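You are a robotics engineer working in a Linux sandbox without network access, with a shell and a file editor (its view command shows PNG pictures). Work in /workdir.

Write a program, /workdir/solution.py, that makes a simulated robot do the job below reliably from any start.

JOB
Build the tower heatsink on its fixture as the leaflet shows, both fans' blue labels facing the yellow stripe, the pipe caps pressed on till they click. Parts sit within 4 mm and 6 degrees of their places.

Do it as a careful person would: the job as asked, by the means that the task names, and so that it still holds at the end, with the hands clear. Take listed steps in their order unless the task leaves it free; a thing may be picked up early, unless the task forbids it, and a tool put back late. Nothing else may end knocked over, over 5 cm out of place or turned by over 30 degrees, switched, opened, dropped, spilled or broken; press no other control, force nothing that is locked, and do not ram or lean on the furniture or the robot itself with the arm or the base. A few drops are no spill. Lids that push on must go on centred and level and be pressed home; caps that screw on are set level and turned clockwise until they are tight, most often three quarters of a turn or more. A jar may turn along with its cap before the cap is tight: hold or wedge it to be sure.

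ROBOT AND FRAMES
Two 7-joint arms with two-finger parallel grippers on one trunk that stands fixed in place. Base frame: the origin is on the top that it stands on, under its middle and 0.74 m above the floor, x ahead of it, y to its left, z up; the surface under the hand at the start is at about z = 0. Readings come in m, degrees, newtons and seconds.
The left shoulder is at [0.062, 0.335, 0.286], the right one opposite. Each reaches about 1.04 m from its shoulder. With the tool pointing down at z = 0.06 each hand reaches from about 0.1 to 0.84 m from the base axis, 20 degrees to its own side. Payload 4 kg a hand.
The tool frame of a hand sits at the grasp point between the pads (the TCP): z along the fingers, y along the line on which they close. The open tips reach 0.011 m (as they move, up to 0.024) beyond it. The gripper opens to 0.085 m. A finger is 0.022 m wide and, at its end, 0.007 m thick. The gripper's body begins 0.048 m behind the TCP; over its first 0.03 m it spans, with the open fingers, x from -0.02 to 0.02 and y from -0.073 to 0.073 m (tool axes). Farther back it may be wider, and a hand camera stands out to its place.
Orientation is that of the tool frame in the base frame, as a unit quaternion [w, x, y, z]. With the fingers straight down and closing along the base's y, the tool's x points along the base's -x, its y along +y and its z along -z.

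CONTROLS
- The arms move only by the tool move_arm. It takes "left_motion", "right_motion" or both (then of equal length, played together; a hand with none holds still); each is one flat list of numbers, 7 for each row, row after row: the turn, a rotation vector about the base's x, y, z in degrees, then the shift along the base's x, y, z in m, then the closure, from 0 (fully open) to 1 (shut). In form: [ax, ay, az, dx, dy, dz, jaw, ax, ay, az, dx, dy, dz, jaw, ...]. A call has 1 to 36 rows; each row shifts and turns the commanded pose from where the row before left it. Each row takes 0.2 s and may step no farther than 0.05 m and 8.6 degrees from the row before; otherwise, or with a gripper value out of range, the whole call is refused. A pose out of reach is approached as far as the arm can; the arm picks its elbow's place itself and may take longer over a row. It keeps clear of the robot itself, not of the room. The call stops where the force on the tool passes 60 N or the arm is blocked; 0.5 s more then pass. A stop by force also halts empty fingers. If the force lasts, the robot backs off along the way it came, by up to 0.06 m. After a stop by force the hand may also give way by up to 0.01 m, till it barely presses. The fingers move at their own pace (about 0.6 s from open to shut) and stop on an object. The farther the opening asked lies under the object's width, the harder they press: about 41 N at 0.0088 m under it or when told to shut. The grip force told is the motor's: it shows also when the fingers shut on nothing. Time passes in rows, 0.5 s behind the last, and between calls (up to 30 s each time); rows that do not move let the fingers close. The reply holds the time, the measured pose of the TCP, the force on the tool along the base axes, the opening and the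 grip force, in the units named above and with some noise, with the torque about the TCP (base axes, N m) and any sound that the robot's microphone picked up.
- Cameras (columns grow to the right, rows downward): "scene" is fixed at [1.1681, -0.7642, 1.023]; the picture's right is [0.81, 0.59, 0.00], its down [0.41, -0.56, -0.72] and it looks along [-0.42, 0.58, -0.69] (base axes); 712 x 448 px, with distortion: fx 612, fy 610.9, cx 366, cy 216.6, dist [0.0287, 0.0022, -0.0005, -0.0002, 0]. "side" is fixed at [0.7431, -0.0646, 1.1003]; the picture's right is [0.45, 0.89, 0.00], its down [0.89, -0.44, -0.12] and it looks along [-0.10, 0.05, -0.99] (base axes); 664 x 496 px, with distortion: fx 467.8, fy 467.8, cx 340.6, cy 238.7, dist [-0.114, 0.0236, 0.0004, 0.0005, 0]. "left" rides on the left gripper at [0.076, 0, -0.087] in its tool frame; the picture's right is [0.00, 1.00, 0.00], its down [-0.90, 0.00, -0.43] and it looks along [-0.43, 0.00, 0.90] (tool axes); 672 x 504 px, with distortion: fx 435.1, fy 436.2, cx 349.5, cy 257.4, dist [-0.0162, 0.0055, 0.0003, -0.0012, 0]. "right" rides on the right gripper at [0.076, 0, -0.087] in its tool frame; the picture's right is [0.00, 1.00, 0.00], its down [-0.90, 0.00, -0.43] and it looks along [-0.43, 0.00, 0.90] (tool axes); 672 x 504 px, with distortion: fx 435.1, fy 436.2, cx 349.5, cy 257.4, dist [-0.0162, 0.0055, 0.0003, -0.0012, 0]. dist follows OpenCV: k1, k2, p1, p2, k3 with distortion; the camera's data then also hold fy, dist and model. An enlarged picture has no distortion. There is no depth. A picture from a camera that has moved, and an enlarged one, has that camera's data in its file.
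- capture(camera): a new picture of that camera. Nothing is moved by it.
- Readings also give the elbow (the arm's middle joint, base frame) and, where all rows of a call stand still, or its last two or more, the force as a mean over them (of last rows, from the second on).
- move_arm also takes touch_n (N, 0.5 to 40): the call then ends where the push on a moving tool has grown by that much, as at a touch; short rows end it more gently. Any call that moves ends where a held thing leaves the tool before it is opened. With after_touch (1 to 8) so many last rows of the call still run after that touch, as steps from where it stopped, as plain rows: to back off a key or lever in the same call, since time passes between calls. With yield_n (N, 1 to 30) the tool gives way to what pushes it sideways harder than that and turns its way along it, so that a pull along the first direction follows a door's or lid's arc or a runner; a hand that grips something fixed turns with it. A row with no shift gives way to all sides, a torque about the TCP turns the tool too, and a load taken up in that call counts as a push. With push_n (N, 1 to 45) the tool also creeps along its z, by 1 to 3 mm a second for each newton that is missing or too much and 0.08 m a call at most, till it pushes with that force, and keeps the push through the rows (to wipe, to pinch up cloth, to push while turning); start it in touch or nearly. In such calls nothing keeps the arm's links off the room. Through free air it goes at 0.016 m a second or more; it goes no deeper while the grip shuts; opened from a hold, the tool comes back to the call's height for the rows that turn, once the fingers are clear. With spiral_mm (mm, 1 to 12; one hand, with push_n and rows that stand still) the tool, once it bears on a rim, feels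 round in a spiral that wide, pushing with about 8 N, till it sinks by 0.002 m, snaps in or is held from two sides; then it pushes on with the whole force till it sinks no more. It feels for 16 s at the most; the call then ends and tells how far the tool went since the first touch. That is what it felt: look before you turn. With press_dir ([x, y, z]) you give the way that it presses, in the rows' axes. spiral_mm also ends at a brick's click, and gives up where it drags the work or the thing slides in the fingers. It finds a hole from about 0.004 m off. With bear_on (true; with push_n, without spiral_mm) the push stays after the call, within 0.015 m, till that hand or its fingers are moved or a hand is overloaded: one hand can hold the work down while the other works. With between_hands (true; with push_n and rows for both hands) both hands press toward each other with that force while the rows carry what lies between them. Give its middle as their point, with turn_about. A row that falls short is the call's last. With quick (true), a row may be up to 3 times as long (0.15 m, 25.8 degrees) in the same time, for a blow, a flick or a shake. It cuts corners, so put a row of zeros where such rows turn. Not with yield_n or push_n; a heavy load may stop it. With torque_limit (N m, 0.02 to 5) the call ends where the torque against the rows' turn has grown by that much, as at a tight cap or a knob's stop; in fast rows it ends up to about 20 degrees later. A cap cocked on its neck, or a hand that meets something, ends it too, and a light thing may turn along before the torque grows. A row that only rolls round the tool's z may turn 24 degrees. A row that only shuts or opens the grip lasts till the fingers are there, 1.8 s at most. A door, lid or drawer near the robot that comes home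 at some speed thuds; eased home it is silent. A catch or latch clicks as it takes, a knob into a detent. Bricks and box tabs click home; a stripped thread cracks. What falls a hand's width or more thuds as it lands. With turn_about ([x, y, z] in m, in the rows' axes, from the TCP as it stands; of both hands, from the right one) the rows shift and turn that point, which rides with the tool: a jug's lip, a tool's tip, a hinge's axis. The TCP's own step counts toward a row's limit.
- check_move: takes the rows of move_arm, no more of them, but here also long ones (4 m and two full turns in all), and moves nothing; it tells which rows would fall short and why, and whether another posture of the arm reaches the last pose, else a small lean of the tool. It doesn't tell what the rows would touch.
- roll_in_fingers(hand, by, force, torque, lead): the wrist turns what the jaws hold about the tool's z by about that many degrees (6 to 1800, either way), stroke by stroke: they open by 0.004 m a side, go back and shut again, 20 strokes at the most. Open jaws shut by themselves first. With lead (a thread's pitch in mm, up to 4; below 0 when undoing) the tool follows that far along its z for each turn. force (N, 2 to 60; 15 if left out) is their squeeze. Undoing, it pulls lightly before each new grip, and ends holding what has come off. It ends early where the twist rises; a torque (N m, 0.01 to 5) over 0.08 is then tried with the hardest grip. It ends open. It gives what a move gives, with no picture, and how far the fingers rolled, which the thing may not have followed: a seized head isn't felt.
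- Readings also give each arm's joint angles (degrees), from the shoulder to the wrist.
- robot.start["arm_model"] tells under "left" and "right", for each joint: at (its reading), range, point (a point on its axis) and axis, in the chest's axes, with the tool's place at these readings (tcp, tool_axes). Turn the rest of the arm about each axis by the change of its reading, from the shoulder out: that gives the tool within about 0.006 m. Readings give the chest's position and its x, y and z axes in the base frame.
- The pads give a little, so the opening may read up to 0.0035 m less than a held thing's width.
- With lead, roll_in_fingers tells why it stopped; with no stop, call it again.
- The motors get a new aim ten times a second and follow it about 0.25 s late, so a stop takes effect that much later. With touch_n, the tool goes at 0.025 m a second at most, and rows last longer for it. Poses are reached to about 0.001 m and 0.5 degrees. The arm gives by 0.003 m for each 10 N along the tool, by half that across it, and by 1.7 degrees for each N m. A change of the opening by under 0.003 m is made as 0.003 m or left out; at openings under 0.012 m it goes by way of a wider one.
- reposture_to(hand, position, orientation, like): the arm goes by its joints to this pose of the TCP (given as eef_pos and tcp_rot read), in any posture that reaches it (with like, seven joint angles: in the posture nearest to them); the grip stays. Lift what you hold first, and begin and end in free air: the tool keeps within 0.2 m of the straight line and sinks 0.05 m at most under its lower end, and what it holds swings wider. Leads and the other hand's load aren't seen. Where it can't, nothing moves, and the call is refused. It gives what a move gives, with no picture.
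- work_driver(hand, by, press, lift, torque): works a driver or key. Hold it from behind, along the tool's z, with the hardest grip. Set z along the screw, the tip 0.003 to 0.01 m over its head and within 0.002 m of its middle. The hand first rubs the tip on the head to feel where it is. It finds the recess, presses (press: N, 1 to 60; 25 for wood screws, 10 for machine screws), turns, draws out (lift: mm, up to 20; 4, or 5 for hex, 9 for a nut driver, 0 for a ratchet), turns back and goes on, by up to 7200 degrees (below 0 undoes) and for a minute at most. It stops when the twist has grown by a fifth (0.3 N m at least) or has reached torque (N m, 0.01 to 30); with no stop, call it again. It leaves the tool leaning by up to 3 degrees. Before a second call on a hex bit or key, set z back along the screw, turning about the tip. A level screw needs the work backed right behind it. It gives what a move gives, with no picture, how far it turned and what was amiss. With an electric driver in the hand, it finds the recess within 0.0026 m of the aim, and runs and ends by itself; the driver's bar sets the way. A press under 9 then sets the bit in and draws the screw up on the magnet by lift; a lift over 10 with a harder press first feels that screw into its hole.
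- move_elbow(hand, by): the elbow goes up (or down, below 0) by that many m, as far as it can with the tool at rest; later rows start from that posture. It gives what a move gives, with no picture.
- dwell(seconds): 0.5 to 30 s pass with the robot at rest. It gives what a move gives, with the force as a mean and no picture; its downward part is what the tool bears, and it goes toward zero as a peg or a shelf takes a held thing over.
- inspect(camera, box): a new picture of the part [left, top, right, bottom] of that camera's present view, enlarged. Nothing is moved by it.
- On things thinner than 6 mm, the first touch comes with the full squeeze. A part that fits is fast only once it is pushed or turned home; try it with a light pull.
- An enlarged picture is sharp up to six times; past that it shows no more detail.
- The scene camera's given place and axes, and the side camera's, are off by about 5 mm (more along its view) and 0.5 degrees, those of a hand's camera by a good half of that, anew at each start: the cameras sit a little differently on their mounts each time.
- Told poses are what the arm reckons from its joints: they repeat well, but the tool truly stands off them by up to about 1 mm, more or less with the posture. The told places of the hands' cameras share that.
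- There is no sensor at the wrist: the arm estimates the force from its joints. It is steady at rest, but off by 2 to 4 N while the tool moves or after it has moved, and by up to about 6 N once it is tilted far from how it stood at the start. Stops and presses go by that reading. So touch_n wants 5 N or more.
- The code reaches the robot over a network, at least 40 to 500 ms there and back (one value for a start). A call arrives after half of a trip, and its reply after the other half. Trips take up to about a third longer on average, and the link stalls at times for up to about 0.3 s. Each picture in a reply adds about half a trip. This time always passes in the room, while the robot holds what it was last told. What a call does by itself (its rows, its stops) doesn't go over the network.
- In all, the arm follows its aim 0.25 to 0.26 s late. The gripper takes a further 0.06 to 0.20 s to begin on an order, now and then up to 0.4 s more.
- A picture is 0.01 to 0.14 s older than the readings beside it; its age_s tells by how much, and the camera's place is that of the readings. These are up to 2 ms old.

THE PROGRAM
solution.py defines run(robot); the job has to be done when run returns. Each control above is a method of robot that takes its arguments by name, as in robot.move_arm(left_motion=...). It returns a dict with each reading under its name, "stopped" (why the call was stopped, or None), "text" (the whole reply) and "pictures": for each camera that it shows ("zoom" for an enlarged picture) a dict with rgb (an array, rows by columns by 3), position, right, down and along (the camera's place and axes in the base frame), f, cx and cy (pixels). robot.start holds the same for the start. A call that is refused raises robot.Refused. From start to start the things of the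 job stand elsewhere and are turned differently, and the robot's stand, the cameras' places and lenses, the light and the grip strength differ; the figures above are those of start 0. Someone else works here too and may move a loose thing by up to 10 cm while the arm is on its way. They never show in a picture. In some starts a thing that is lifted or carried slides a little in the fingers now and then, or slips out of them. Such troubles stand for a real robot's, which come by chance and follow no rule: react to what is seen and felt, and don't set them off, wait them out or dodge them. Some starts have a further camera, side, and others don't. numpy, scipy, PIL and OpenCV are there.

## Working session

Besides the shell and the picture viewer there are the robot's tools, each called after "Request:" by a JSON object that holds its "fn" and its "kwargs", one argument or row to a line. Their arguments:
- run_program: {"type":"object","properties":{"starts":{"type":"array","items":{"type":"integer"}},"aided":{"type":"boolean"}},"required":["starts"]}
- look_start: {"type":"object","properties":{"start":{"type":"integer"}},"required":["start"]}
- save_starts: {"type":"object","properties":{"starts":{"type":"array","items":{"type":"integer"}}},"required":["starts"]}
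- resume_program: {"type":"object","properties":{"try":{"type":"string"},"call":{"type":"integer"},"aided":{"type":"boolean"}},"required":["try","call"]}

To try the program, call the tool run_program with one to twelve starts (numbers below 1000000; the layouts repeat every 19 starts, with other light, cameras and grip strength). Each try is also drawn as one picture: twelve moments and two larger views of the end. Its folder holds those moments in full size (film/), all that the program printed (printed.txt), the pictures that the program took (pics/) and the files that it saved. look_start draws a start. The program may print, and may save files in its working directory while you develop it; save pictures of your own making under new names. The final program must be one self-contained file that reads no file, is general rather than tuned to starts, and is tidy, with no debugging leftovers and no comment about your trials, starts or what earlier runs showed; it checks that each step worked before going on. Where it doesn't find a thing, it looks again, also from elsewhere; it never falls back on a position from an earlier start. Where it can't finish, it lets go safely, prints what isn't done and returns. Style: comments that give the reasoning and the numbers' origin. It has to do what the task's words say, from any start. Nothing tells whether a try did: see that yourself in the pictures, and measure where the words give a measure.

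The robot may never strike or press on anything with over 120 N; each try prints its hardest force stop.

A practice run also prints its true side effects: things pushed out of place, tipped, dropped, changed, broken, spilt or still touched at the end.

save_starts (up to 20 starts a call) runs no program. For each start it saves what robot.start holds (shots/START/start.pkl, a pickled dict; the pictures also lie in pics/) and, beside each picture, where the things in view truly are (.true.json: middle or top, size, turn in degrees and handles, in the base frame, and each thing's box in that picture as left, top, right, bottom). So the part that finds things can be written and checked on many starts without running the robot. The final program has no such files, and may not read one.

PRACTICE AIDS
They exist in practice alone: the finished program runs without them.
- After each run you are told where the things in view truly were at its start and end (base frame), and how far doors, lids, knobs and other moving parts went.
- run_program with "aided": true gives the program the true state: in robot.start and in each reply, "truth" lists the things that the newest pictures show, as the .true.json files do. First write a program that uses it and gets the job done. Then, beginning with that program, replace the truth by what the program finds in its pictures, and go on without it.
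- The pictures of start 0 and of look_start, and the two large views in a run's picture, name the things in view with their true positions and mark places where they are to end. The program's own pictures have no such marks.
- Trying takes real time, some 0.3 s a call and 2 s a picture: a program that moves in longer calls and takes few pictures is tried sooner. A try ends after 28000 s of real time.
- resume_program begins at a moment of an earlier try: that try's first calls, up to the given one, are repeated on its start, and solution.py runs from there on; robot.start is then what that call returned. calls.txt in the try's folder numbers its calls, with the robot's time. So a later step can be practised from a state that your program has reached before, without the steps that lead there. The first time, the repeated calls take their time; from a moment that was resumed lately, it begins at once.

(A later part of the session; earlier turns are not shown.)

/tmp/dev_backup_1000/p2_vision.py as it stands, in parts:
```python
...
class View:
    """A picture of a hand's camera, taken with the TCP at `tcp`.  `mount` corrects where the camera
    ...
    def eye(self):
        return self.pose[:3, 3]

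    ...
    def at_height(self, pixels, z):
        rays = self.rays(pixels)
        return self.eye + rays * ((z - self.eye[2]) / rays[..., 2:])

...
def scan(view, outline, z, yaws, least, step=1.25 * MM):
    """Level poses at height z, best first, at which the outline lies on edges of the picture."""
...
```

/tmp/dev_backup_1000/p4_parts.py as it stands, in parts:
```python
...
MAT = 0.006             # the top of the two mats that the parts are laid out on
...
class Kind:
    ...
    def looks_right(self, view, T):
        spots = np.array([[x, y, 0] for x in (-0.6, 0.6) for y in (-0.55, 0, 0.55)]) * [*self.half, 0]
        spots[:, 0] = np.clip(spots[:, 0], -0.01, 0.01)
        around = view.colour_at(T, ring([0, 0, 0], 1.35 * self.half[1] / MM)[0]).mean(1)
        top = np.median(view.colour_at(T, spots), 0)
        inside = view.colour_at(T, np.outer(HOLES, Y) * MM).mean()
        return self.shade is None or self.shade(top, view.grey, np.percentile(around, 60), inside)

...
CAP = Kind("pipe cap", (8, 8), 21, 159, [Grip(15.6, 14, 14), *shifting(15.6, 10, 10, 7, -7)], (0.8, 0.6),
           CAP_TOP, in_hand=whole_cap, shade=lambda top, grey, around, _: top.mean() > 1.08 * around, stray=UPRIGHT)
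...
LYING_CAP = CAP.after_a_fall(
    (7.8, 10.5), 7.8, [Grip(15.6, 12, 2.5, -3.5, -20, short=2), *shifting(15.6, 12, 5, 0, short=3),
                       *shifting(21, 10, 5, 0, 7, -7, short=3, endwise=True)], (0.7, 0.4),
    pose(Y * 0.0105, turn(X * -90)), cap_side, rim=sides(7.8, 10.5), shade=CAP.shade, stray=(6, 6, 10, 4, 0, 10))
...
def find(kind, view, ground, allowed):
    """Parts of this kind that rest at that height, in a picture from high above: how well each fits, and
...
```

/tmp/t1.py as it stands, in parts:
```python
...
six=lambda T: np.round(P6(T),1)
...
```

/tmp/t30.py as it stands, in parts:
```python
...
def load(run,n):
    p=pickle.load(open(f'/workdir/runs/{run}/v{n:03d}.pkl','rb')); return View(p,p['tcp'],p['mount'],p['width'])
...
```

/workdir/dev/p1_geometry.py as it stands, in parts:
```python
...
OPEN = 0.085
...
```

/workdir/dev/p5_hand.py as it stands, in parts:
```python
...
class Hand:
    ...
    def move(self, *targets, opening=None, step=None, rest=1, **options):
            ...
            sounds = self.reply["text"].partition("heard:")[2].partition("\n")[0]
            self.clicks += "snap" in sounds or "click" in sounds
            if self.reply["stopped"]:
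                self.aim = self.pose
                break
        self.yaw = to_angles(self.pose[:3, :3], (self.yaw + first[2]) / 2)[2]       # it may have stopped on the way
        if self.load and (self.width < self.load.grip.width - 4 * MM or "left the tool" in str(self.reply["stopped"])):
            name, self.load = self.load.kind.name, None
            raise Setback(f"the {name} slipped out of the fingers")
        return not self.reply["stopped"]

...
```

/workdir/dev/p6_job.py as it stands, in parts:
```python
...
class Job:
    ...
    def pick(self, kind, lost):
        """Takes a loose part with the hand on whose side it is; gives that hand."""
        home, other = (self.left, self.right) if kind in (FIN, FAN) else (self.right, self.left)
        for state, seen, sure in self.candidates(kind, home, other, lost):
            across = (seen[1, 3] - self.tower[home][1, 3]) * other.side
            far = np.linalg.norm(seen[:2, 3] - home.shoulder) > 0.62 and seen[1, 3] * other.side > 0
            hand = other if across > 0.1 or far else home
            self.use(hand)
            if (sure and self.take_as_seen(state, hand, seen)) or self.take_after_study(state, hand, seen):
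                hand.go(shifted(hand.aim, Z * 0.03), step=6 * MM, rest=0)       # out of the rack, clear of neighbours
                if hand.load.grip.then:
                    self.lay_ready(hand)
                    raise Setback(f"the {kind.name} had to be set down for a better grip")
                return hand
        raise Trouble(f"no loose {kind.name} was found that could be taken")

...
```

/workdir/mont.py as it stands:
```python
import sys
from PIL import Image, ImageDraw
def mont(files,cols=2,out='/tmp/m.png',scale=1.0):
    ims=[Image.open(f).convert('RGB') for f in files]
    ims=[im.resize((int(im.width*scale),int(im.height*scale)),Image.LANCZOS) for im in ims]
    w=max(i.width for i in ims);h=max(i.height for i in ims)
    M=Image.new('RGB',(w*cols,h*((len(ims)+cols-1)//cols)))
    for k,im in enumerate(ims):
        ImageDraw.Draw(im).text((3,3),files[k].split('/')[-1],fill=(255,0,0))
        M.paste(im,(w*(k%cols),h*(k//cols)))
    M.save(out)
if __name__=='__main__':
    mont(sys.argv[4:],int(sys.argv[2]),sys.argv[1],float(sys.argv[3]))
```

View /tmp/m173.png

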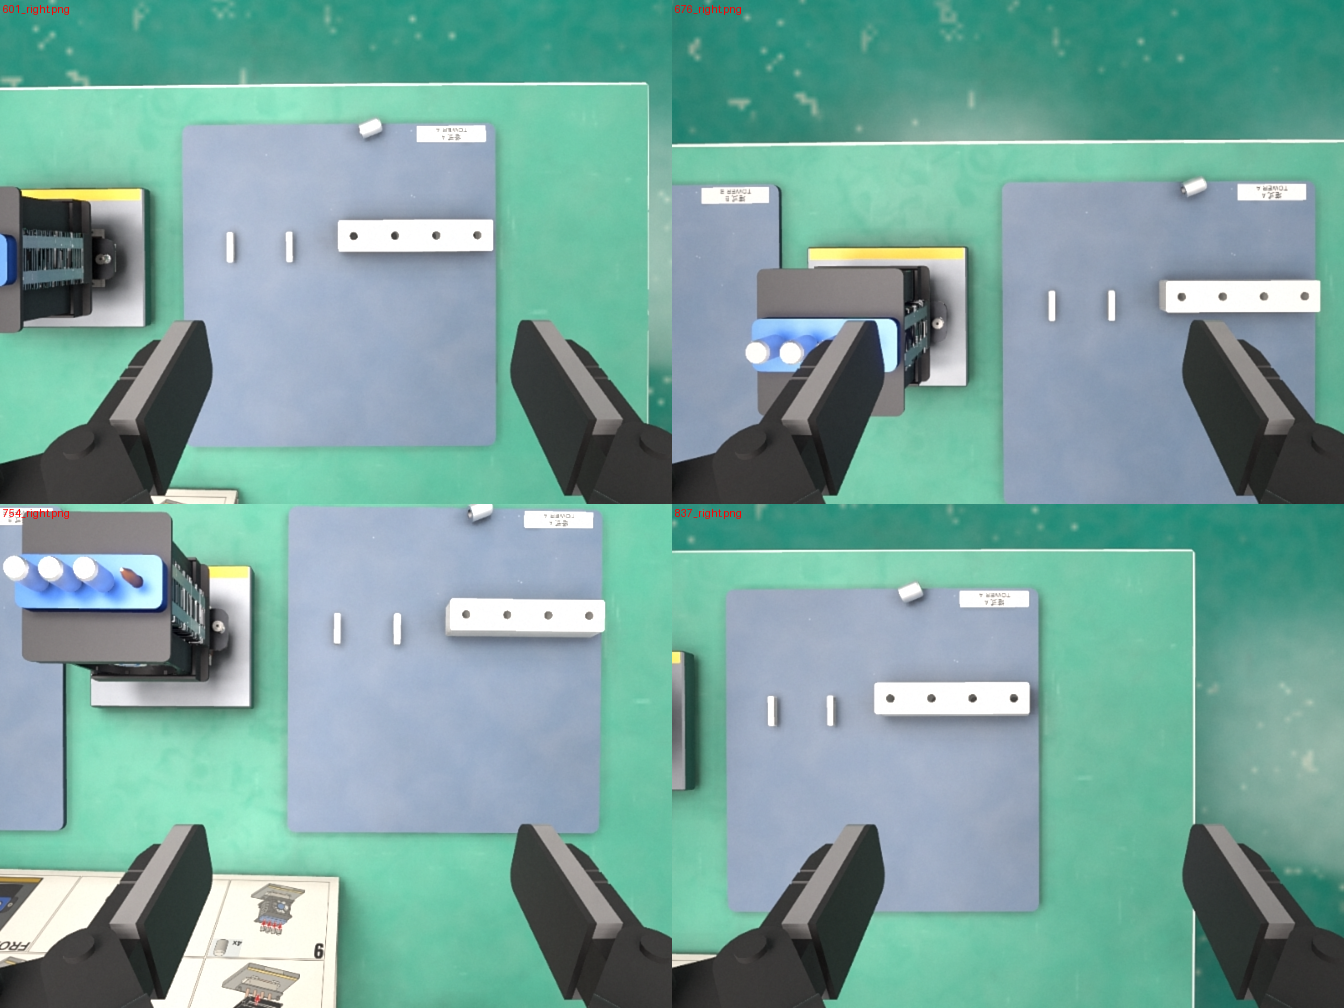

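View /tmp/m173b.png

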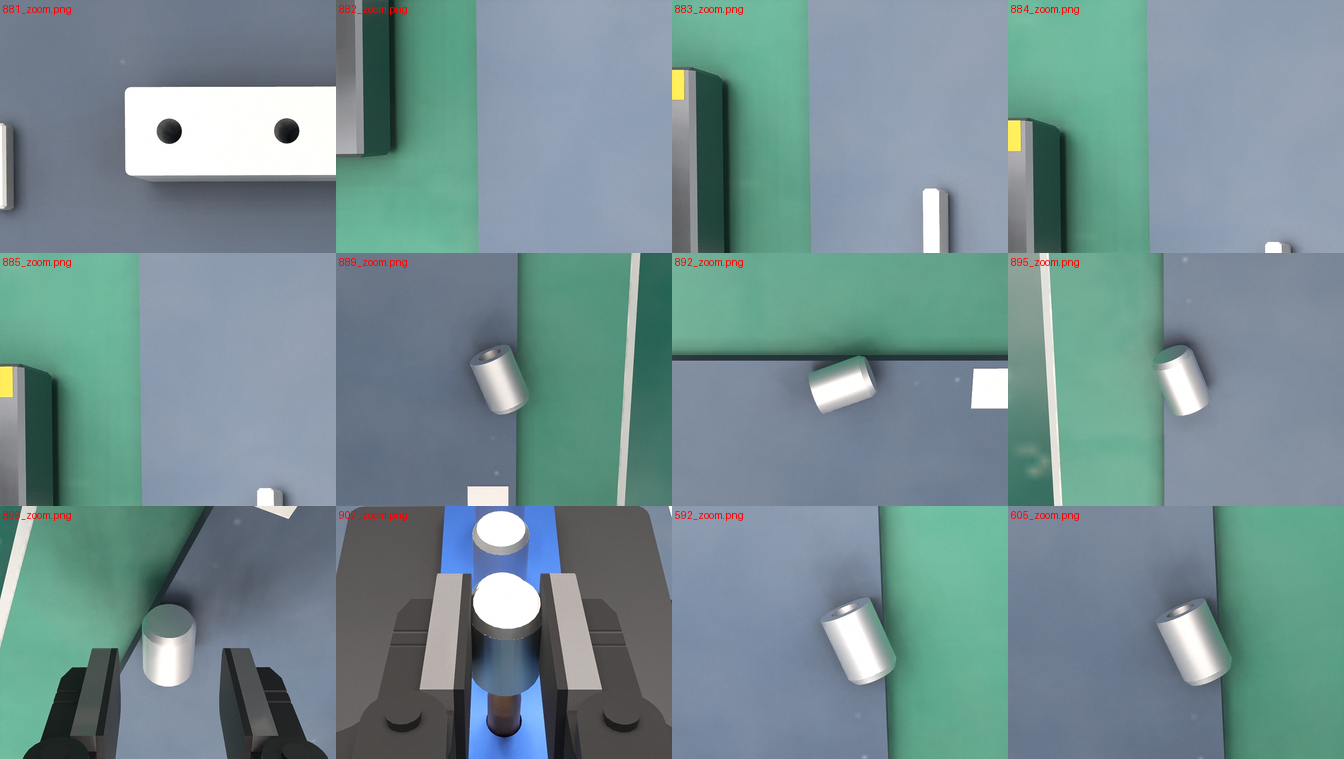

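```bash
cd /workdir && cat /tmp/t1.py; cat dev/p2_vision.py; sed -n '/^def ways_out/,$p' dev/p4_parts.py; cat runs/093_start173/pics/601_right.json | head -50 | tr -d '\n ' 
```

```text
import pickle,sys,time,glob,os
exec(''.join(open(f).read() for f in sorted(glob.glob('/workdir/dev/p[1-4]_*.py'))))
from PIL import Image, ImageDraw
np.set_printoptions(suppress=True,precision=2,linewidth=160)
def V(f,mount=np.eye(4),w=OPEN):
    p=pickle.load(open(f,'rb'))
    if 'tcp' in p: return View(p,p['tcp'],p['mount'],p['width'])
    v=View(p,np.zeros(3),np.eye(4),w); return View(p,p['position']-v.eye,mount,w)
def draw(view,items,out=None,k=2,gamma=0.8):
    I=Image.fromarray((255*(view.rgb/255)**gamma).astype(np.uint8)).resize((int(view.size[0]*k),int(view.size[1]*k)),Image.BICUBIC); D=ImageDraw.Draw(I)
    for ol,T in items:
        P=apply(T,ol(apply(inverse(T),view.eye))[0]); uv=(view.project(P)+.5)*k-.5
        for (u,v),s in zip(uv,view.sees(P)): D.ellipse([u-1,v-1,u+1,v+1],fill=(255,0,0) if s else (255,255,0))
    if out: I.save(out)
    return I
def sheet(ims,cols,out):
    w=max(i.size[0] for i in ims); h=max(i.size[1] for i in ims); S=Image.new('RGB',(w*cols,h*((len(ims)+cols-1)//cols)))
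    for n,i in enumerate(ims): S.paste(i,(n%cols*w,n//cols*h))
    S.save(out)
def P6(T): return np.concatenate([T[:3,3]*1e3,turn_vector(T[:3,:3])])
STARTS=[16,1,3,8,12,15]
LOG=[]
def log(*a): LOG.append(a)
six=lambda T: np.round(P6(T),1)
quality=lambda f: f"{f.support:.2f}/{f.weakest:.2f}"


# ------------------------------------------------------------------ pictures

class View:
    """A picture of a hand's camera, taken with the TCP at `tcp`.  `mount` corrects where the camera
    sits on the hand; `width` is the gripper's opening, which tells what the fingers hide."""

    def __init__(self, picture, tcp, mount, width):
        # The camera's axes come with one more decimal than the tool's quaternion.
        axes = np.stack([picture["right"], picture["down"], picture["along"]], 1)
        self.tool = pose(tcp, Rotation.from_matrix(axes).as_matrix() @ CAMERA[:3, :3].T)
        self.pose = self.tool @ CAMERA @ mount
        self.width = width
        self.rgb = np.asarray(picture["rgb"], np.float32)
        self.grey = np.median(self.rgb)
        self.size = np.array(self.rgb.shape[1::-1])
        self.focal = np.array([picture["f"], picture.get("fy", picture["f"])])
        self.centre = np.array([picture["cx"], picture["cy"]])
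        self.dist = picture.get("dist")

    @property
    def eye(self):
        return self.pose[:3, 3]

    def _distort(self, q):
        if self.dist is None:
            return q
        k1, k2, p1, p2, k3 = self.dist
        x, y = q[..., 0], q[..., 1]
        r2 = np.minimum(x * x + y * y, 4.0)
        gain = 1 + r2 * (k1 + r2 * (k2 + r2 * k3))
        return np.stack([x * gain + 2 * p1 * x * y + p2 * (r2 + 2 * x * x),
                         y * gain + p1 * (r2 + 2 * y * y) + 2 * p2 * x * y], -1)

    def project(self, points):
        local = (points - self.eye) @ self.pose[:3, :3]
        return self._distort(local[..., :2] / np.maximum(local[..., 2:], 1e-3)) * self.focal + self.centre

    def rays(self, pixels):
        seen = (np.asarray(pixels, float) - self.centre) / self.focal
        q = seen
        for _ in range(5):
            q = q + seen - self._distort(q)
        return unit(np.concatenate([q, np.ones_like(q[..., :1])], -1) @ self.pose[:3, :3].T)

    def at_height(self, pixels, z):
        rays = self.rays(pixels)
        return self.eye + rays * ((z - self.eye[2]) / rays[..., 2:])

    def pixel_size(self, points):
        return np.maximum((points - self.eye) @ self.pose[:3, 2], 1e-3) / self.focal[0]

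    def sees(self, points):
        """Which points lie in the picture and not behind this hand's fingers."""
        pixels = self.project(points)
        free = np.all((pixels > 2) & (pixels < self.size - 3), -1)
        to_tool = inverse(self.tool)
        eye = apply(to_tool, self.eye)
        way = apply(to_tool, points) - eye + 1e-9
        for low, high in finger_boxes(self.width):
            a, b = (low - eye) / way, (high - eye) / way
            enter, leave = np.minimum(a, b).max(-1), np.maximum(a, b).min(-1)
            free &= ~((enter < leave) & (enter < 0.995))
        return free

    def colour(self, pixels):
        where = [pixels[..., 1], pixels[..., 0]]
        return np.stack([ndimage.map_coordinates(self.rgb[..., c], where, order=1, mode="nearest")
                         for c in range(3)], -1)

    def colour_at(self, T, points):
        return self.colour(self.project(apply(T, points)))

    def only_copper(self):
        """The picture with copper light and all else black.  Nothing else on the bench is redder than
        grey, so the reddest of what is not plainly copper tells the camera's colour cast."""
        red, green, blue = np.moveaxis(ndimage.gaussian_filter(self.rgb, (1, 1, 0)) + 10, -1, 0)
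        cast = max(1.0, np.percentile((red / green)[red < 1.28 * green], 90))
        redness = red / cast - green - 0.2 * np.maximum(green - blue, 0)        # the last term drops the yellow stripe
        redness = ndimage.grey_closing(redness, int(0.006 * self.focal[0] / self.eye[2]) | 1)      # fills highlights
        view = copy.copy(self)
        view.rgb = np.repeat(np.clip(6 * redness, 0, 100)[..., None], 3, -1)
        return view

    def plan(self, z, step):
        """The picture as a map of the level plane at height z: points, colours, what is in sight."""
        corners = self.at_height(self.size * np.array([[0, 0], [0, 1], [1, 0], [1, 1]]), z)[:, :2]
        low = np.maximum(corners.min(0), self.eye[:2] - 0.45)
        high = np.minimum(corners.max(0), self.eye[:2] + 0.45)
        xs, ys = np.meshgrid(*[np.arange(a, b, step) for a, b in zip(low, high)], indexing="ij")
        points = np.stack([xs, ys, np.full_like(xs, z)], -1)
        return points, self.colour(self.project(points)), self.sees(points)


def edge_field(image, blur):
    """Edges as complex numbers: the angle is twice that of the gradient (counted from the first
    image axis), so light-dark and dark-light are alike; the size runs up to 1 for any clear edge,
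    so that black parts count as much as shiny ones."""
    a = ndimage.gaussian_filter(image, (blur, blur, 0), order=(1, 0, 0)) * blur
    b = ndimage.gaussian_filter(image, (blur, blur, 0), order=(0, 1, 0)) * blur
    power = (a * a + b * b).sum(-1)
    floor = max(4 * np.median(power), 0.02 * np.percentile(power, 90), 2.0)
    field = ((a + 1j * b) ** 2).sum(-1) / (power + floor)
    return field * np.sqrt((power + 1e-6) / (ndimage.maximum_filter(power, 2 * int(1.5 * blur) + 1) + 1e-6))


def image_normals(view, points, tangents):
    pixels = view.project(points)
    along = unit(view.project(points + 1e-4 * tangents) - pixels)
    return pixels, along[..., ::-1] * [1, -1]


def scan(view, outline, z, yaws, least, step=1.25 * MM):
    """Level poses at height z, best first, at which the outline lies on edges of the picture."""
    points, image, seen = view.plan(z, step)
    field = edge_field(image, 1.0) * ndimage.binary_erosion(seen, iterations=2)
    model, tangents, _ = outline(np.array([0, 0, 1.0]))
    model, tangents = (v[np.abs(model[:, 2]) < 1.5 * MM] for v in (model, tangents))
    size = [fft.next_fast_len(n + int(0.12 / step)) for n in seen.shape]
    spectrum = fft.fft2(field.astype(np.complex64), size)
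    best, best_yaw = np.full(seen.shape, -1.0), np.zeros(seen.shape)
    for yaw in yaws:
        R = turn(Z * yaw)
        cells, t = np.round((model @ R.T)[:, :2] / step).astype(int), tangents @ R.T
        stamp = np.zeros(size, np.complex64)
        np.add.at(stamp, tuple(cells.T), -(t[:, 0] + 1j * t[:, 1]) ** 2 / len(t))
        score = fft.ifft2(spectrum * np.conj(fft.fft2(stamp))).real[:seen.shape[0], :seen.shape[1]]
        best_yaw[score > best] = yaw
        best = np.maximum(best, score)
    peaks = np.argwhere((best == ndimage.maximum_filter(best, 11)) & (best > least))
    peaks = sorted(map(tuple, peaks), key=lambda cell: -best[cell])
    return [flat_pose(points[cell], best_yaw[cell]) for cell in peaks]


def ranked(views, outline, poses, blur=0.7 * MM):
    """Many poses near each other, in the order of how well their outline lies on edges of the
    pictures.  Each line counts alike, as it is the short ones that fix a long part lengthwise."""
    middle = len(poses) // 2
    scores = 1e-6 * (np.arange(len(poses)) == middle)
    for view in views:
        model, tangents, line = outline(apply(inverse(poses[middle]), view.eye))
        placed = apply(poses[middle], model)
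        keep = np.flatnonzero(view.sees(placed))
        if len(keep) < 8:
            continue
        keep = keep[::1 + len(keep) // 160]
        model, tangents, line = model[keep], tangents[keep], line[keep]
        weight = 1 / np.maximum(np.bincount(line)[line], 5)
        field = edge_field(view.rgb, max(1.0, blur / np.median(view.pixel_size(placed))))
        for first in range(0, len(poses), 2000):
            chunk = poses[first:first + 2000]
            turned = chunk[:, :3, :3].transpose(0, 2, 1)
            pixels, normals = image_normals(view, model @ turned + chunk[:, None, :3, 3], tangents @ turned)
            cells = np.clip(np.round(pixels).astype(int), 0, view.size - 1)
            wanted = (normals[..., 1] - 1j * normals[..., 0]) ** 2
            scores[first:first + 2000] += (field[cells[..., 1], cells[..., 0]] * wanted).real @ weight
    return poses[np.argsort(-scores)]


def moves(rows):
    """Poses from rows of x, y, z (mm) and turns about them (degrees)."""
    poses = np.tile(np.eye(4), (len(rows), 1, 1))
    poses[:, :3, :3], poses[:, :3, 3] = turn(rows[:, 3:]), rows[:, :3] * MM
    return poses


def variations(T, frame, **spans):
    """Poses round T.  spans: x, y, z (mm) and rx, ry, rz (degrees) as (half range, step), meant in
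    the axes and about the origin of `frame`."""
    axes = [np.arange(-spans[k][0], spans[k][0] + 1e-6, spans[k][1]) if k in spans else [0.0]
            for k in ("x", "y", "z", "rx", "ry", "rz")]
    return frame @ moves(np.stack(np.meshgrid(*axes, indexing="ij"), -1).reshape(-1, 6)) @ inverse(frame) @ T


def home_in(views, outline, guess, stray):
    """A search in all six freedoms, too many for a grid: poses are strewn round the guess, then ever
    closer round the best ones, while the pictures are blurred less and less."""
    chance, best = np.random.default_rng(0), guess[None]
    for share, blur in ((1, 2.5), (0.4, 2.0), (0.25, 1.4), (0.12, 1.0), (0.06, 0.7)):
        poses = best[np.arange(3000) % len(best)] @ moves(chance.normal(size=(3000, 6)) * stray * share)
        poses[1500] = best[0]
        best = ranked(views, outline, poses, blur * MM)[:40]
    return best[0]


def nearest_edges(view, points, tangents, reach):
    """Looks across each model edge, up to `reach` to both sides, for the edge in the picture.
    Gives where it is (pixels), the direction across it, whether there is a clear one, and on which
    side the picture is burnt out white (1, -1 or 0)."""
    pixels, normals = image_normals(view, points, tangents)
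    span = np.maximum(reach / view.pixel_size(points), 2.0)[:, None]
    offsets = np.arange(-np.ceil(span.max()) - 3, np.ceil(span.max()) + 3.1, 0.5)
    line = pixels[:, None] + offsets[:, None] * normals[:, None]
    sideways = (normals[:, ::-1] * [1, -1])[:, None]
    profile = sum(view.colour(line + k * sideways) for k in (-1, 0, 1)) / 3
    white = (profile.mean(-1) > 240).astype(float)
    # Blur acts on the light, not on its gamma-coded value; left coded, bright faces seem too large.
    light = (profile / 255) ** 2.2
    profile = 255 / 2.2 * light / (light.mean((1, 2), keepdims=True) + 1e-4) ** (1.2 / 2.2)
    slope = np.linalg.norm(ndimage.gaussian_filter1d(profile, 1.6, axis=1, order=1), axis=-1) * 2
    peak = (slope >= np.roll(slope, 1, 1)) & (slope >= np.roll(slope, -1, 1)) & (np.abs(offsets) <= span)
    merit = peak * np.sqrt(slope) * (1 - 0.6 * (offsets / span) ** 2)
    at, rows = np.clip(merit.argmax(1), 1, len(offsets) - 2), np.arange(len(points))
    before, top, after = slope[rows, at - 1], slope[rows, at], slope[rows, at + 1]
    fine = np.clip(0.5 * (after - before) / np.maximum(2 * top - before - after, 1e-6), -1, 1)
    clear = (merit.max(1) > 0) & (top > 3.0)        # grain alone gives slopes of 1 to 2 grey levels a pixel
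    burnt = white[rows, np.minimum(at + 6, len(offsets) - 1)] - white[rows, np.maximum(at - 6, 0)]
    return pixels + (offsets[at] + 0.5 * fine)[:, None] * normals, normals, clear, burnt


class Fit:
    """An outline drawn onto the edges of one or more pictures.

    slack: how far the pose may stray from the guess (standard deviations: x, y, z in mm, then turns
    about them in degrees), in the axes of `frame`; 0 holds that freedom fixed.
    Results: pose; glare, by how many pixels faces that are burnt out white seem too large; support,
    the share of the outline in sight that lies on edges, each line or ring counting alike; weakest,
    the same for the second worst line alone (a part of another length, or one that is mistaken by a
    hole, misses at two lines at least)."""

    def __init__(self, views, outline, guess, slack, frame=None, reaches=(2.0, 1.0, 0.5)):
        self.views, self.outline, self.pose = views, outline, guess
        self.support = self.weakest = self.glare = 0.0
        frame = pose(guess[:3, 3]) if frame is None else frame
        for reach in reaches:
            if not self._match(reach * MM):
                return
            self._solve(guess, frame, np.asarray(slack, float), reach)
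        if self._match(reaches[-1] * MM):
            hit = self.clear & (np.abs(self._errors(self.pose, self.glare)) < self.limit)
            shares = sorted(hit[self.line == n].mean() for n in set(self.line) if np.sum(self.line == n) > 3)
            if len(shares) >= 2 * len(views):
                self.support, self.weakest = np.mean(shares), shares[2 * len(views) - 1]

    def _match(self, reach):
        self.matches, marks = [], []
        for number, view in enumerate(self.views):
            model, tangents, line = self.outline(apply(inverse(self.pose), view.eye))
            seen = view.sees(apply(self.pose, model))
            if seen.sum() < 8:
                return False
            points = apply(self.pose, model[seen])
            pixels, normals, clear, burnt = nearest_edges(view, points, tangents[seen] @ self.pose[:3, :3].T, reach)
            self.matches.append((view, model[seen], pixels, normals, burnt))
            limit = np.maximum(0.6 * reach, 0.9 * view.pixel_size(points)) / MM
            marks.append((line[seen] + 100 * number, clear, limit))
        self.line, self.clear, self.limit = map(np.concatenate, zip(*marks))
        return True

    def _errors(self, T, glare):
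        """How far each point lies from its edge, in mm at the part's distance."""
        errors = []
        for view, model, pixels, normals, burnt in self.matches:
            points = apply(T, model)
            across = ((view.project(points) - pixels) * normals).sum(-1) - glare * burnt
            errors.append(across * view.pixel_size(points) / MM)
        return np.concatenate(errors)

    def _solve(self, guess, frame, slack, reach):
        def unknowns(v):
            return frame @ pose(v[:3] * MM, turn(v[3:6])) @ inverse(frame) @ guess, v[6]

        so_far = inverse(frame) @ self.pose @ inverse(guess) @ frame
        v = np.concatenate([so_far[:3, 3] / MM, turn_vector(so_far[:3, :3]), [self.glare]])
        slack = np.append(slack, 1.0)       # glare is about as wide as the lens's blur, a pixel or two
        free = np.flatnonzero(slack)
        noise = 0.5         # mm a point: far more than its scatter, since neighbours share their errors
        for _ in range(5):
            e = self._errors(*unknowns(v))
            J = np.stack([(self._errors(*unknowns(v + 0.01 * np.eye(7)[k])) - e) / 0.01 for k in free], 1)
            weight = self.clear / (1 + (e / (0.25 * reach)) ** 2) ** 2 / noise ** 2
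            v[free] -= np.linalg.solve(J.T @ (J * weight[:, None]) + np.diag(slack[free] ** -2),
                                       J.T @ (weight * e) + v[free] / slack[free] ** 2)
            v[6] = np.clip(v[6], 0, 2)
        self.pose, self.glare = unknowns(v)


# ------------------------------------------------------------------ outlines
# An outline gives, for an eye in the part's frame, points on its visible edges, their tangents and
# the number of the line that each belongs to.  The helpers' arguments are in mm.

def segment(a, b, spacing=2.5):
    a, b = np.array(a, float), np.array(b, float)
    shares = np.linspace(0, 1, max(2, int(np.linalg.norm(b - a) / spacing) + 1))[:, None]
    return (a + shares * (b - a)) * MM, np.tile(unit(b - a), (len(shares), 1))


def ring(centre, radius, count=24):
    angle = np.arange(count) * 2 * np.pi / count
    outward = np.stack([np.cos(angle), np.sin(angle), 0 * angle], 1)
    return (np.array(centre) + radius * outward) * MM, np.cross(Z, outward)


def sides(half_x, half_y, z=0.0, corner=1.5):
    """The four straight sides of a level rectangle, without its corners."""
    x, y = half_x - corner, half_y - corner
    return ([segment([s * half_x, -y, z], [s * half_x, y, z]) for s in (-1, 1)]
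            + [segment([-x, s * half_y, z], [x, s * half_y, z]) for s in (-1, 1)])


def joined(pieces):
    points, tangents = zip(*pieces)
    return np.concatenate(points), np.concatenate(tangents), np.repeat(range(len(points)), [len(p) for p in points])


def fixed_outline(pieces):
    edges = joined(pieces)
    return lambda eye: edges


def laid(outline, upright):
    """The outline in another frame, in which the part's own frame has the pose `upright`."""
    def edges(eye):
        points, tangents, line = outline(apply(inverse(upright), eye))
        return apply(upright, points), tangents @ upright[:3, :3].T, line
    return edges


def flanks(eye, low, high, spacing=2.5):
    """The two lines along which the eye grazes a cylinder or cone on the z axis; low and high are
    its ends as (z, radius)."""
    eye = eye / MM
    away, bearing = np.hypot(eye[0], eye[1]), np.arctan2(eye[1], eye[0])
    at_eye = low[1] + (high[1] - low[1]) * (eye[2] - low[0]) / (high[0] - low[0])
    if abs(at_eye) >= away:
        return []
    lines = []
    for angle in bearing + np.array([-1, 1]) * np.arccos(at_eye / away):
        outward = np.array([np.cos(angle), np.sin(angle), 0])
        lines.append(segment(low[1] * outward + low[0] * Z, high[1] * outward + high[0] * Z, spacing))
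    return lines


def arc(eye, z, radius, toward, count=24):
    """The half of a rim that is turned toward the eye (toward = 1) or away from it (-1)."""
    points, tangents = ring([0, 0, z], radius, count)
    keep = toward * (unit(points[:, :2]) @ unit(eye[:2] + 1e-9)) > 0.2
    return points[keep], tangents[keep]
def ways_out(views, pipe):
    """Shifts that draw a lying pipe out from under the rim of the cradle or the cover, if it lies there:
    along itself, or else sideways to where it is lighter, both those parts being darker than the mat."""
    axis = np.arange(-0.07, 0.071, 0.005)[:, None] * Y
    bare = np.median([view.only_copper().colour_at(pipe, axis)[:, 0] for view in views], 0) > 25
    hidden = 0.005 * (bare.argmax() - bare[::-1].argmax())
    if abs(hidden) < 0.007:
        return []
    lighter = sum(side * np.median(view.colour_at(pipe, axis[~bare] + X * 0.025 * side))
                  for view in views for side in (-1, 1))
    return [pipe[:3, 1] * (hidden + 0.025 * np.sign(hidden)), pipe[:3, 0] * 0.025 * np.sign(lighter)]
{"position":[0.5061,-0.3413,0.451],"right":[-0.0062,-1.0,-0.0008],"down":[-0.9999,0.0062,0.0085],"along":[-0.0084,0.0008,-1.0],"f":435.1,"cx":349.5,"cy":257.4,"fy":436.2,"dist":[-0.0162,0.0055,0.0003,-0.0012,0],"model":"radial","age_s":0.018}
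```

```bash
cd /workdir && cat > /tmp/t2.py <<'EOF'
exec(open('/tmp/t1.py').read())
import json
def VJ(f,w=OPEN):
    p=json.load(open(f.replace('.png','.json')))
    p={k:(np.array(v) if isinstance(v,list) else v) for k,v in p.items()}
    p['rgb']=np.array(Image.open(f).convert('RGB'))
    v=View(p,np.zeros(3),np.eye(4),w); return View(p,p['position']-v.eye,np.eye(4),w)
EOF
cat > /tmp/a1.py <<'EOF'
exec(open('/tmp/t2.py').read())
for n,px in ((601,(371,128)),(676,(522,186)),(754,(481,8)),(837,(238,88))):
    v=VJ(f'/workdir/runs/093_start173/pics/{n}_right.png')
    true=v.at_height(np.array(px,float),MAT+0.0078)
    print(n,'true',true*1e3)
    g=scan(v,LYING_CAP.rim_outline,MAT+LYING_CAP.height,np.arange(0,180,3),0.25)
    idx=[i for i,T in enumerate(g) if np.linalg.norm(T[:2,3]-true[:2])<0.008]
    print(' scan',len(g),'ranks',idx,[LYING_CAP.looks_right(v,g[i]) for i in idx])
    ok=[T for T in g[:150] if LYING_CAP.looks_right(v,T)]
    print(' after looks',len(ok),[i for i,T in enumerate(ok) if np.linalg.norm(T[:2,3]-true[:2])<0.008])
    for K in (CAP,LYING_CAP):
        F=find(K,v,MAT,lambda T:True)
        print('  ',K is CAP,[(round(s,2),six(T)[[0,1,5]].tolist(), '***' if np.linalg.norm(T[:2,3]-true[:2])<0.008 else '') for s,T in F])
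EOF
python3 /tmp/a1.py
```

```text
601 true [ 631.88 -363.38   13.8 ]
 scan 244 ranks [1] [np.True_]
 after looks 27 [1]
   True [(np.float64(0.68), [627.1, -357.9, 0.0], '***'), (np.float64(0.62), [519.7, -27.0, 0.0], ''), (np.float64(0.57), [531.6, -94.9, 0.0], ''), (np.float64(0.5), [486.0, -27.0, 0.0], ''), (np.float64(0.45), [624.1, -413.0, 0.0], ''), (np.float64(0.4), [477.3, -95.6, 0.0], ''), (np.float64(0.4), [532.4, -474.8, 0.0], ''), (np.float64(0.4), [522.5, -284.5, 0.0], '')]
   False [(np.float64(0.69), [503.4, -62.9, 89.6], ''), (np.float64(0.71), [625.9, -446.4, 0.4], ''), (np.float64(0.7), [626.1, -416.3, 0.1], ''), (np.float64(0.59), [481.4, -19.8, 89.3], ''), (np.float64(0.58), [521.8, -57.9, -0.4], ''), (np.float64(0.58), [626.1, -467.5, 179.9], ''), (np.float64(0.5), [528.7, -476.8, 89.8], ''), (np.float64(0.48), [485.7, -65.9, 4.1], ''), (np.float64(0.44), [630.7, -362.5, 21.5], '***')]
676 true [ 632.99 -363.78   13.8 ]
 scan 229 ranks [4] [np.True_]
 after looks 41 [4]
   True [(np.float64(0.52), [524.3, -274.6, 0.0], ''), (np.float64(0.5), [797.7, -121.0, 0.0], ''), (np.float64(0.5), [524.0, -216.2, 0.0], ''), (np.float64(0.5), [632.0, -363.3, 0.0], '***'), (np.float64(0.4), [623.9, -407.1, 0.0], ''), (np.float64(0.42), [459.5, -60.6, 0.0], '')]
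   False [(np.float64(0.61), [627.1, -421.3, -0.5], ''), (np.float64(0.56), [627.8, -439.3, 177.5], ''), (np.float64(0.61), [627.1, 78.9, 178.9], ''), (np.float64(0.53), [812.8, -115.5, 102.2], ''), (np.float64(0.52), [633.5, -362.1, 24.1], '***'), (np.float64(0.58), [626.8, 119.6, 0.7], ''), (np.float64(0.55), [627.1, -463.9, -0.2], ''), (np.float64(0.5), [626.3, 95.1, 0.2], ''), (np.float64(0.43), [445.3, -125.3, 90.8], ''), (np.float64(0.41), [569.1, 12.4, 0.7], '')]
754 true [ 630.88 -364.17   13.8 ]
 scan 253 ranks [65] [np.True_]
 after looks 33 [19]
   True [(np.float64(0.88), [614.1, 91.0, 0.0], ''), (np.float64(0.48), [475.0, -68.5, 0.0], ''), (np.float64(0.52), [498.8, -223.3, 0.0], ''), (np.float64(0.48), [440.5, -129.3, 0.0], ''), (np.float64(0.48), [615.5, -408.0, 0.0], ''), (np.float64(0.4), [530.5, 8.2, 0.0], ''), (np.float64(0.4), [496.4, -108.2, 0.0], ''), (np.float64(0.43), [563.3, 51.3, 0.0], '')]
   False [(np.float64(0.74), [623.3, 107.6, 0.3], ''), (np.float64(0.64), [624.5, -420.0, 1.8], ''), (np.float64(0.63), [443.3, -124.7, 90.2], ''), (np.float64(0.55), [504.5, -84.4, 89.9], ''), (np.float64(0.55), [624.4, -441.0, 179.2], ''), (np.float64(0.52), [624.4, -463.3, 0.1], ''), (np.float64(0.49), [572.4, 101.7, 42.9], ''), (np.float64(0.53), [572.2, 30.0, 25.5], ''), (np.float64(0.46), [569.5, 63.9, 54.6], ''), (np.float64(0.48), [570.8, -66.5, 5.1], ''), (np.float64(0.38), [554.0, -104.1, -0.5], '')]
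837 true [ 632.2  -361.43   13.8 ]
 scan 197 ranks [0] [np.True_]
 after looks 17 [0]
   True [(np.float64(0.68), [563.8, -134.2, 0.0], ''), (np.float64(0.62), [502.4, -232.3, 0.0], ''), (np.float64(0.6), [442.9, -138.3, 0.0], ''), (np.float64(0.48), [619.0, -418.5, 0.0], ''), (np.float64(0.48), [619.0, -473.9, 0.0], ''), (np.float64(0.45), [533.3, -474.0, 0.0], ''), (np.float64(0.45), [533.1, -335.6, 0.0], ''), (np.float64(0.45), [515.1, -335.7, 0.0], ''), (np.float64(0.4), [515.2, -473.6, 0.0], ''), (np.float64(0.4), [627.1, -360.4, 0.0], '***')]
   False [(np.float64(0.75), [625.6, -439.7, 179.2], ''), (np.float64(0.76), [625.7, -469.7, 0.4], ''), (np.float64(0.66), [446.2, -124.6, 93.7], ''), (np.float64(0.6), [625.6, -419.9, 0.3], ''), (np.float64(0.52), [632.0, -361.4, 31.0], '***'), (np.float64(0.45), [530.1, -333.4, 89.9], ''), (np.float64(0.47), [534.2, -469.8, 0.1], ''), (np.float64(0.47), [518.5, -469.5, -0.0], '')]
```

```bash
cd /workdir && python3 mont.py /tmp/m173c.png 8 0.25 runs/093_start173/pics/{614..635}_zoom.png runs/093_start173/pics/{639,647,656,668}_zoom.png runs/093_start173/pics/{678..698}_zoom.png runs/093_start173/pics/703_zoom.png runs/093_start173/pics/{869..879}_zoom.png
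```

```text
(no output)
```

View /tmp/m173c.png

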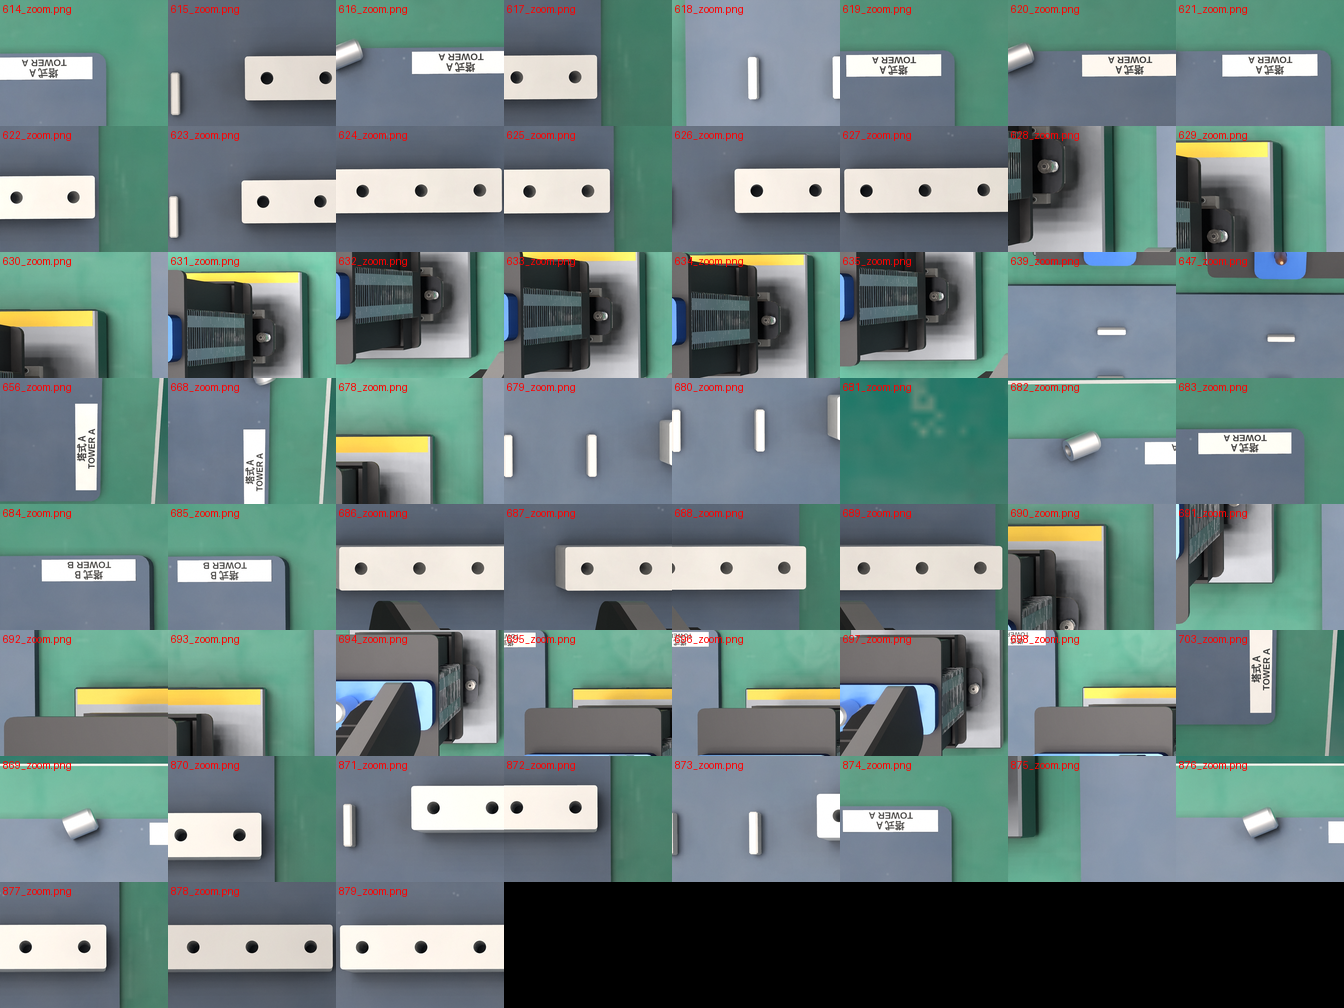

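```bash
cd /workdir && for d in runs/*_start1[0-9][0-9]; do n=$(wc -l < $d/calls.txt); t=$(tail -1 $d/calls.txt | awk '{print $2}'); echo "$d $t $(grep -v '^The heatsink is built' $d/printed.txt | sed 's/Setback: the //; s/ out of the fingers//; s/Not built in.*//; s/had to be set down for a better grip/setdown/' | cut -c1-70 | uniq -c | awk '{$1=$1};1' | tr '\n' '|' | cut -c1-230) $(grep -c '^The heatsink is built' $d/printed.txt)"; done | awk '{k=substr($1,10); if (!(k in s)) {s[k]=1; print}}' | sed 's/runs\///'
```

```text
027_start101 1387.4 1 heat pipe slipped| 1
027_start102 839.5 1 fin pack slipped|1 Not finished: no loose fin pack was found that could be taken.| 0
027_start103 1060.3  1
027_start104 1506.1 1 fan slipped|1 fan setdown| 1
027_start105 1086.9  1
027_start106 1018.4 1 top cover slipped|1 Not finished: no loose top cover was found that could be taken.| 0
027_start107 1100.9  1
027_start108 1151.4  1
027_start109 1054.4 1 fan cradle slipped|1 fin pack slipped|1 Not finished: no loose fin pack was found that could be taken.| 0
027_start110 1057.1 1 fan cradle slipped|1 top cover slipped|1 Not finished: no loose top cover was found that could be taken.| 0
044_start111 2313.3 4 right arm was held up (out of reach)|1 Not finished: no loose pipe cap was found that could be taken.| 0
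044_start112 1363.5  1
044_start113 1082.2  1
044_start114 1064.8  1
044_start115 1039.4  1
044_start116 1258.1  1
044_start117 1122.4  1
044_start118 1308.8  1
044_start119 1117.9 1 base block slipped|1 Not finished: no loose base block was found that could be taken.| 0
044_start120 1157.3  1
044_start121 1183.1  1
044_start122 1227.2  1
047_start123 1739.2 1 heat pipe slipped|1 heat pipe setdown|1 fin pack slipped| 1
047_start124 1112.9  1
047_start125 1143.0  1
047_start126 1196.7  1
047_start127 1587.7  1
047_start128 1171.6  1
047_start129 1133.6  1
047_start130 1329.7 1 fan slipped|1 fan setdown| 1
047_start131 1177.9  1
047_start132 1138.0 1 fin pack slipped| 1
047_start133 1398.3 1 fin pack slipped| 1
047_start134 1317.7 1 heat pipe slipped| 1
055_start135 1336.0 1 fin pack slipped|1 fan slipped|1 fan setdown| 1
055_start136 1172.0  1
055_start137 1402.6 1 spring bracket slipped|2 fan cradle slipped| 1
055_start138 1234.5  1
055_start139 1090.5  1
055_start140 1089.4  1
055_start141 1267.3  1
055_start142 1175.6  1
055_start143 1082.3  1
055_start144 1091.4  1
055_start145 1147.4  1
055_start146 1127.2  1
059_start147 1280.3 2 heat pipe slipped|9 right arm was held up (out of reach)|1 Not finished: no loose heat pipe was found that could be taken.| 0
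059_start148 1217.3  1
059_start149 1230.0  1
059_start150 1458.2 1 fin pack slipped| 1
059_start151 1140.5  1
059_start152 1280.5 1 heat pipe slipped| 1
059_start153 1071.3  1
059_start154 1236.9  1
059_start155 1114.5  1
059_start156 1224.1 1 pipe cap could not be made out in the fingers| 1
059_start157 2670.2 1 fan cradle slipped|1 Not finished: no loose pipe cap was found that could be taken.| 0
059_start158 1419.3 1 top cover slipped| 1
088_start159 1264.3  1
088_start160 1980.3 2 fan slipped|1 fan setdown|1 fingers did not close on the fan|1 left arm was held up (out of reach)|1 fan slipped|1 left arm was held up (out of reach)|1 fan setdown| 1
088_start161 1091.3  1
088_start162 1079.3  1
088_start163 1061.6  1
088_start164 1221.6  1
088_start165 1186.0  1
088_start166 312.2 1 Not finished: the right camera could not be calibrated on the fixture.| 0
088_start167 1152.0  1
088_start168 1090.2  1
088_start169 1137.0 1 fan slipped| 1
088_start170 1112.1  1
093_start171 1475.5 1 pipe cap setdown| 1
093_start172 1603.8 2 fin pack slipped|1 Not finished: no loose fin pack was found that could be taken.| 0
093_start173 2396.0 1 top cover slipped|2 right arm was held up (out of reach)|1 top cover setdown| 1
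093_start174 1235.1 1 fan slipped| 1
093_start175 1137.6  1
093_start176 1281.7  1
093_start177 1144.0  1
093_start178 1157.3 4 right arm was held up (out of reach)| 1
093_start179 1152.5 2 fin pack slipped| 1
093_start180 1081.4  1
093_start181 1099.2  1
```

```bash
cd /workdir && grep -H "^askew pipe cap True" runs/*/log.txt | awk '{q=$(NF-1); split(q,a,"/"); if (a[1]>=0.7) print}' | cut -c1-230
```

```text
runs/020_start13/log.txt:askew pipe cap True [ 411.4 -245.7   13.8    0.     0.    60. ] 3 [ 415.4 -246.9   40.9   12.1    7.1   60.6] q 0.80/0.88 #16
runs/021_start6/log.txt:askew pipe cap True [ 461.2 -219.7   13.8    0.     0.    99. ] 3 [ 461.4 -219.6   13.2    1.4    1.4   95.9] q 0.97/1.00 #19
runs/021_start6/log.txt:askew pipe cap True [ 563.7 -297.2   13.8    0.     0.   108. ] 3 [ 564.1 -298.1   12.6    1.1    1.5  107.5] q 0.79/0.89 #25
runs/022_start13/log.txt:askew pipe cap True [ 411.2 -245.9   13.8    0.     0.    60. ] 3 [ 415.3 -246.8   41.2   13.5    7.8   60.5] q 0.88/1.00 #16
runs/022_start13/log.txt:askew pipe cap True [ 608.7 -302.2   13.8    0.     0.    54. ] 3 [ 606.2 -299.8   12.6    1.4    0.7   54.8] q 0.94/1.00 #25
runs/026_start14/log.txt:askew pipe cap True [ 596.9 -476.6   13.8    0.     0.    99. ] 3 [ 595.9 -478.3    7.8    1.1    1.4   94. ] q 0.98/1.00 #203
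runs/034_start16/log.txt:askew pipe cap True [ 647.  -441.    13.8   -0.    -0.    25.2] 3 [ 648.4 -441.8    7.8    1.6    0.5   23.6] q 0.85/0.82 #187
runs/034_start16/log.txt:askew pipe cap True [ 650.9 -442.1   13.8   -0.    -0.    33.1] 3 [ 652.  -443.5    7.4    2.     0.8   32.2] q 0.85/0.88 #198
runs/034_start7/log.txt:askew pipe cap True [ 619.1 -374.4   13.8   -0.    -0.   112.9] 3 [ 618.8 -375.    13.8    1.3    1.6  111.7] q 0.94/0.90 #180
runs/065_start108/log.txt:askew pipe cap True [ 557.  -354.4   13.8   -0.    -0.    11.4] 3 [ 553.  -354.6   13.6    1.6    0.2    8.9] q 0.94/0.93 #219
runs/073_start108/log.txt:askew pipe cap True [ 554.  -355.2   13.7    0.     0.    10. ] 3 [ 552.9 -354.5   13.4    1.7    0.1    8.7] q 0.93/0.93 #66
runs/073_start108/log.txt:askew pipe cap True [354.1 -57.4  13.8   0.    0.   91.1] 3 [354.2 -51.3   7.3   0.8  -0.7 -89.2] q 0.94/1.00 #126
runs/073_start108/log.txt:askew pipe cap True [351.2 -49.9  13.8  -0.    0.  179.7] 3 [354.  -49.7   7.4  -0.3   2.1 179.9] q 0.92/0.93 #157
runs/082_start120/log.txt:askew pipe cap True [537.  -33.7 157.2   0.    0.   82.4] 3 [539.5 -34.9 153.5   0.7  -0.7 -97.6] q 0.92/0.90 #16
```

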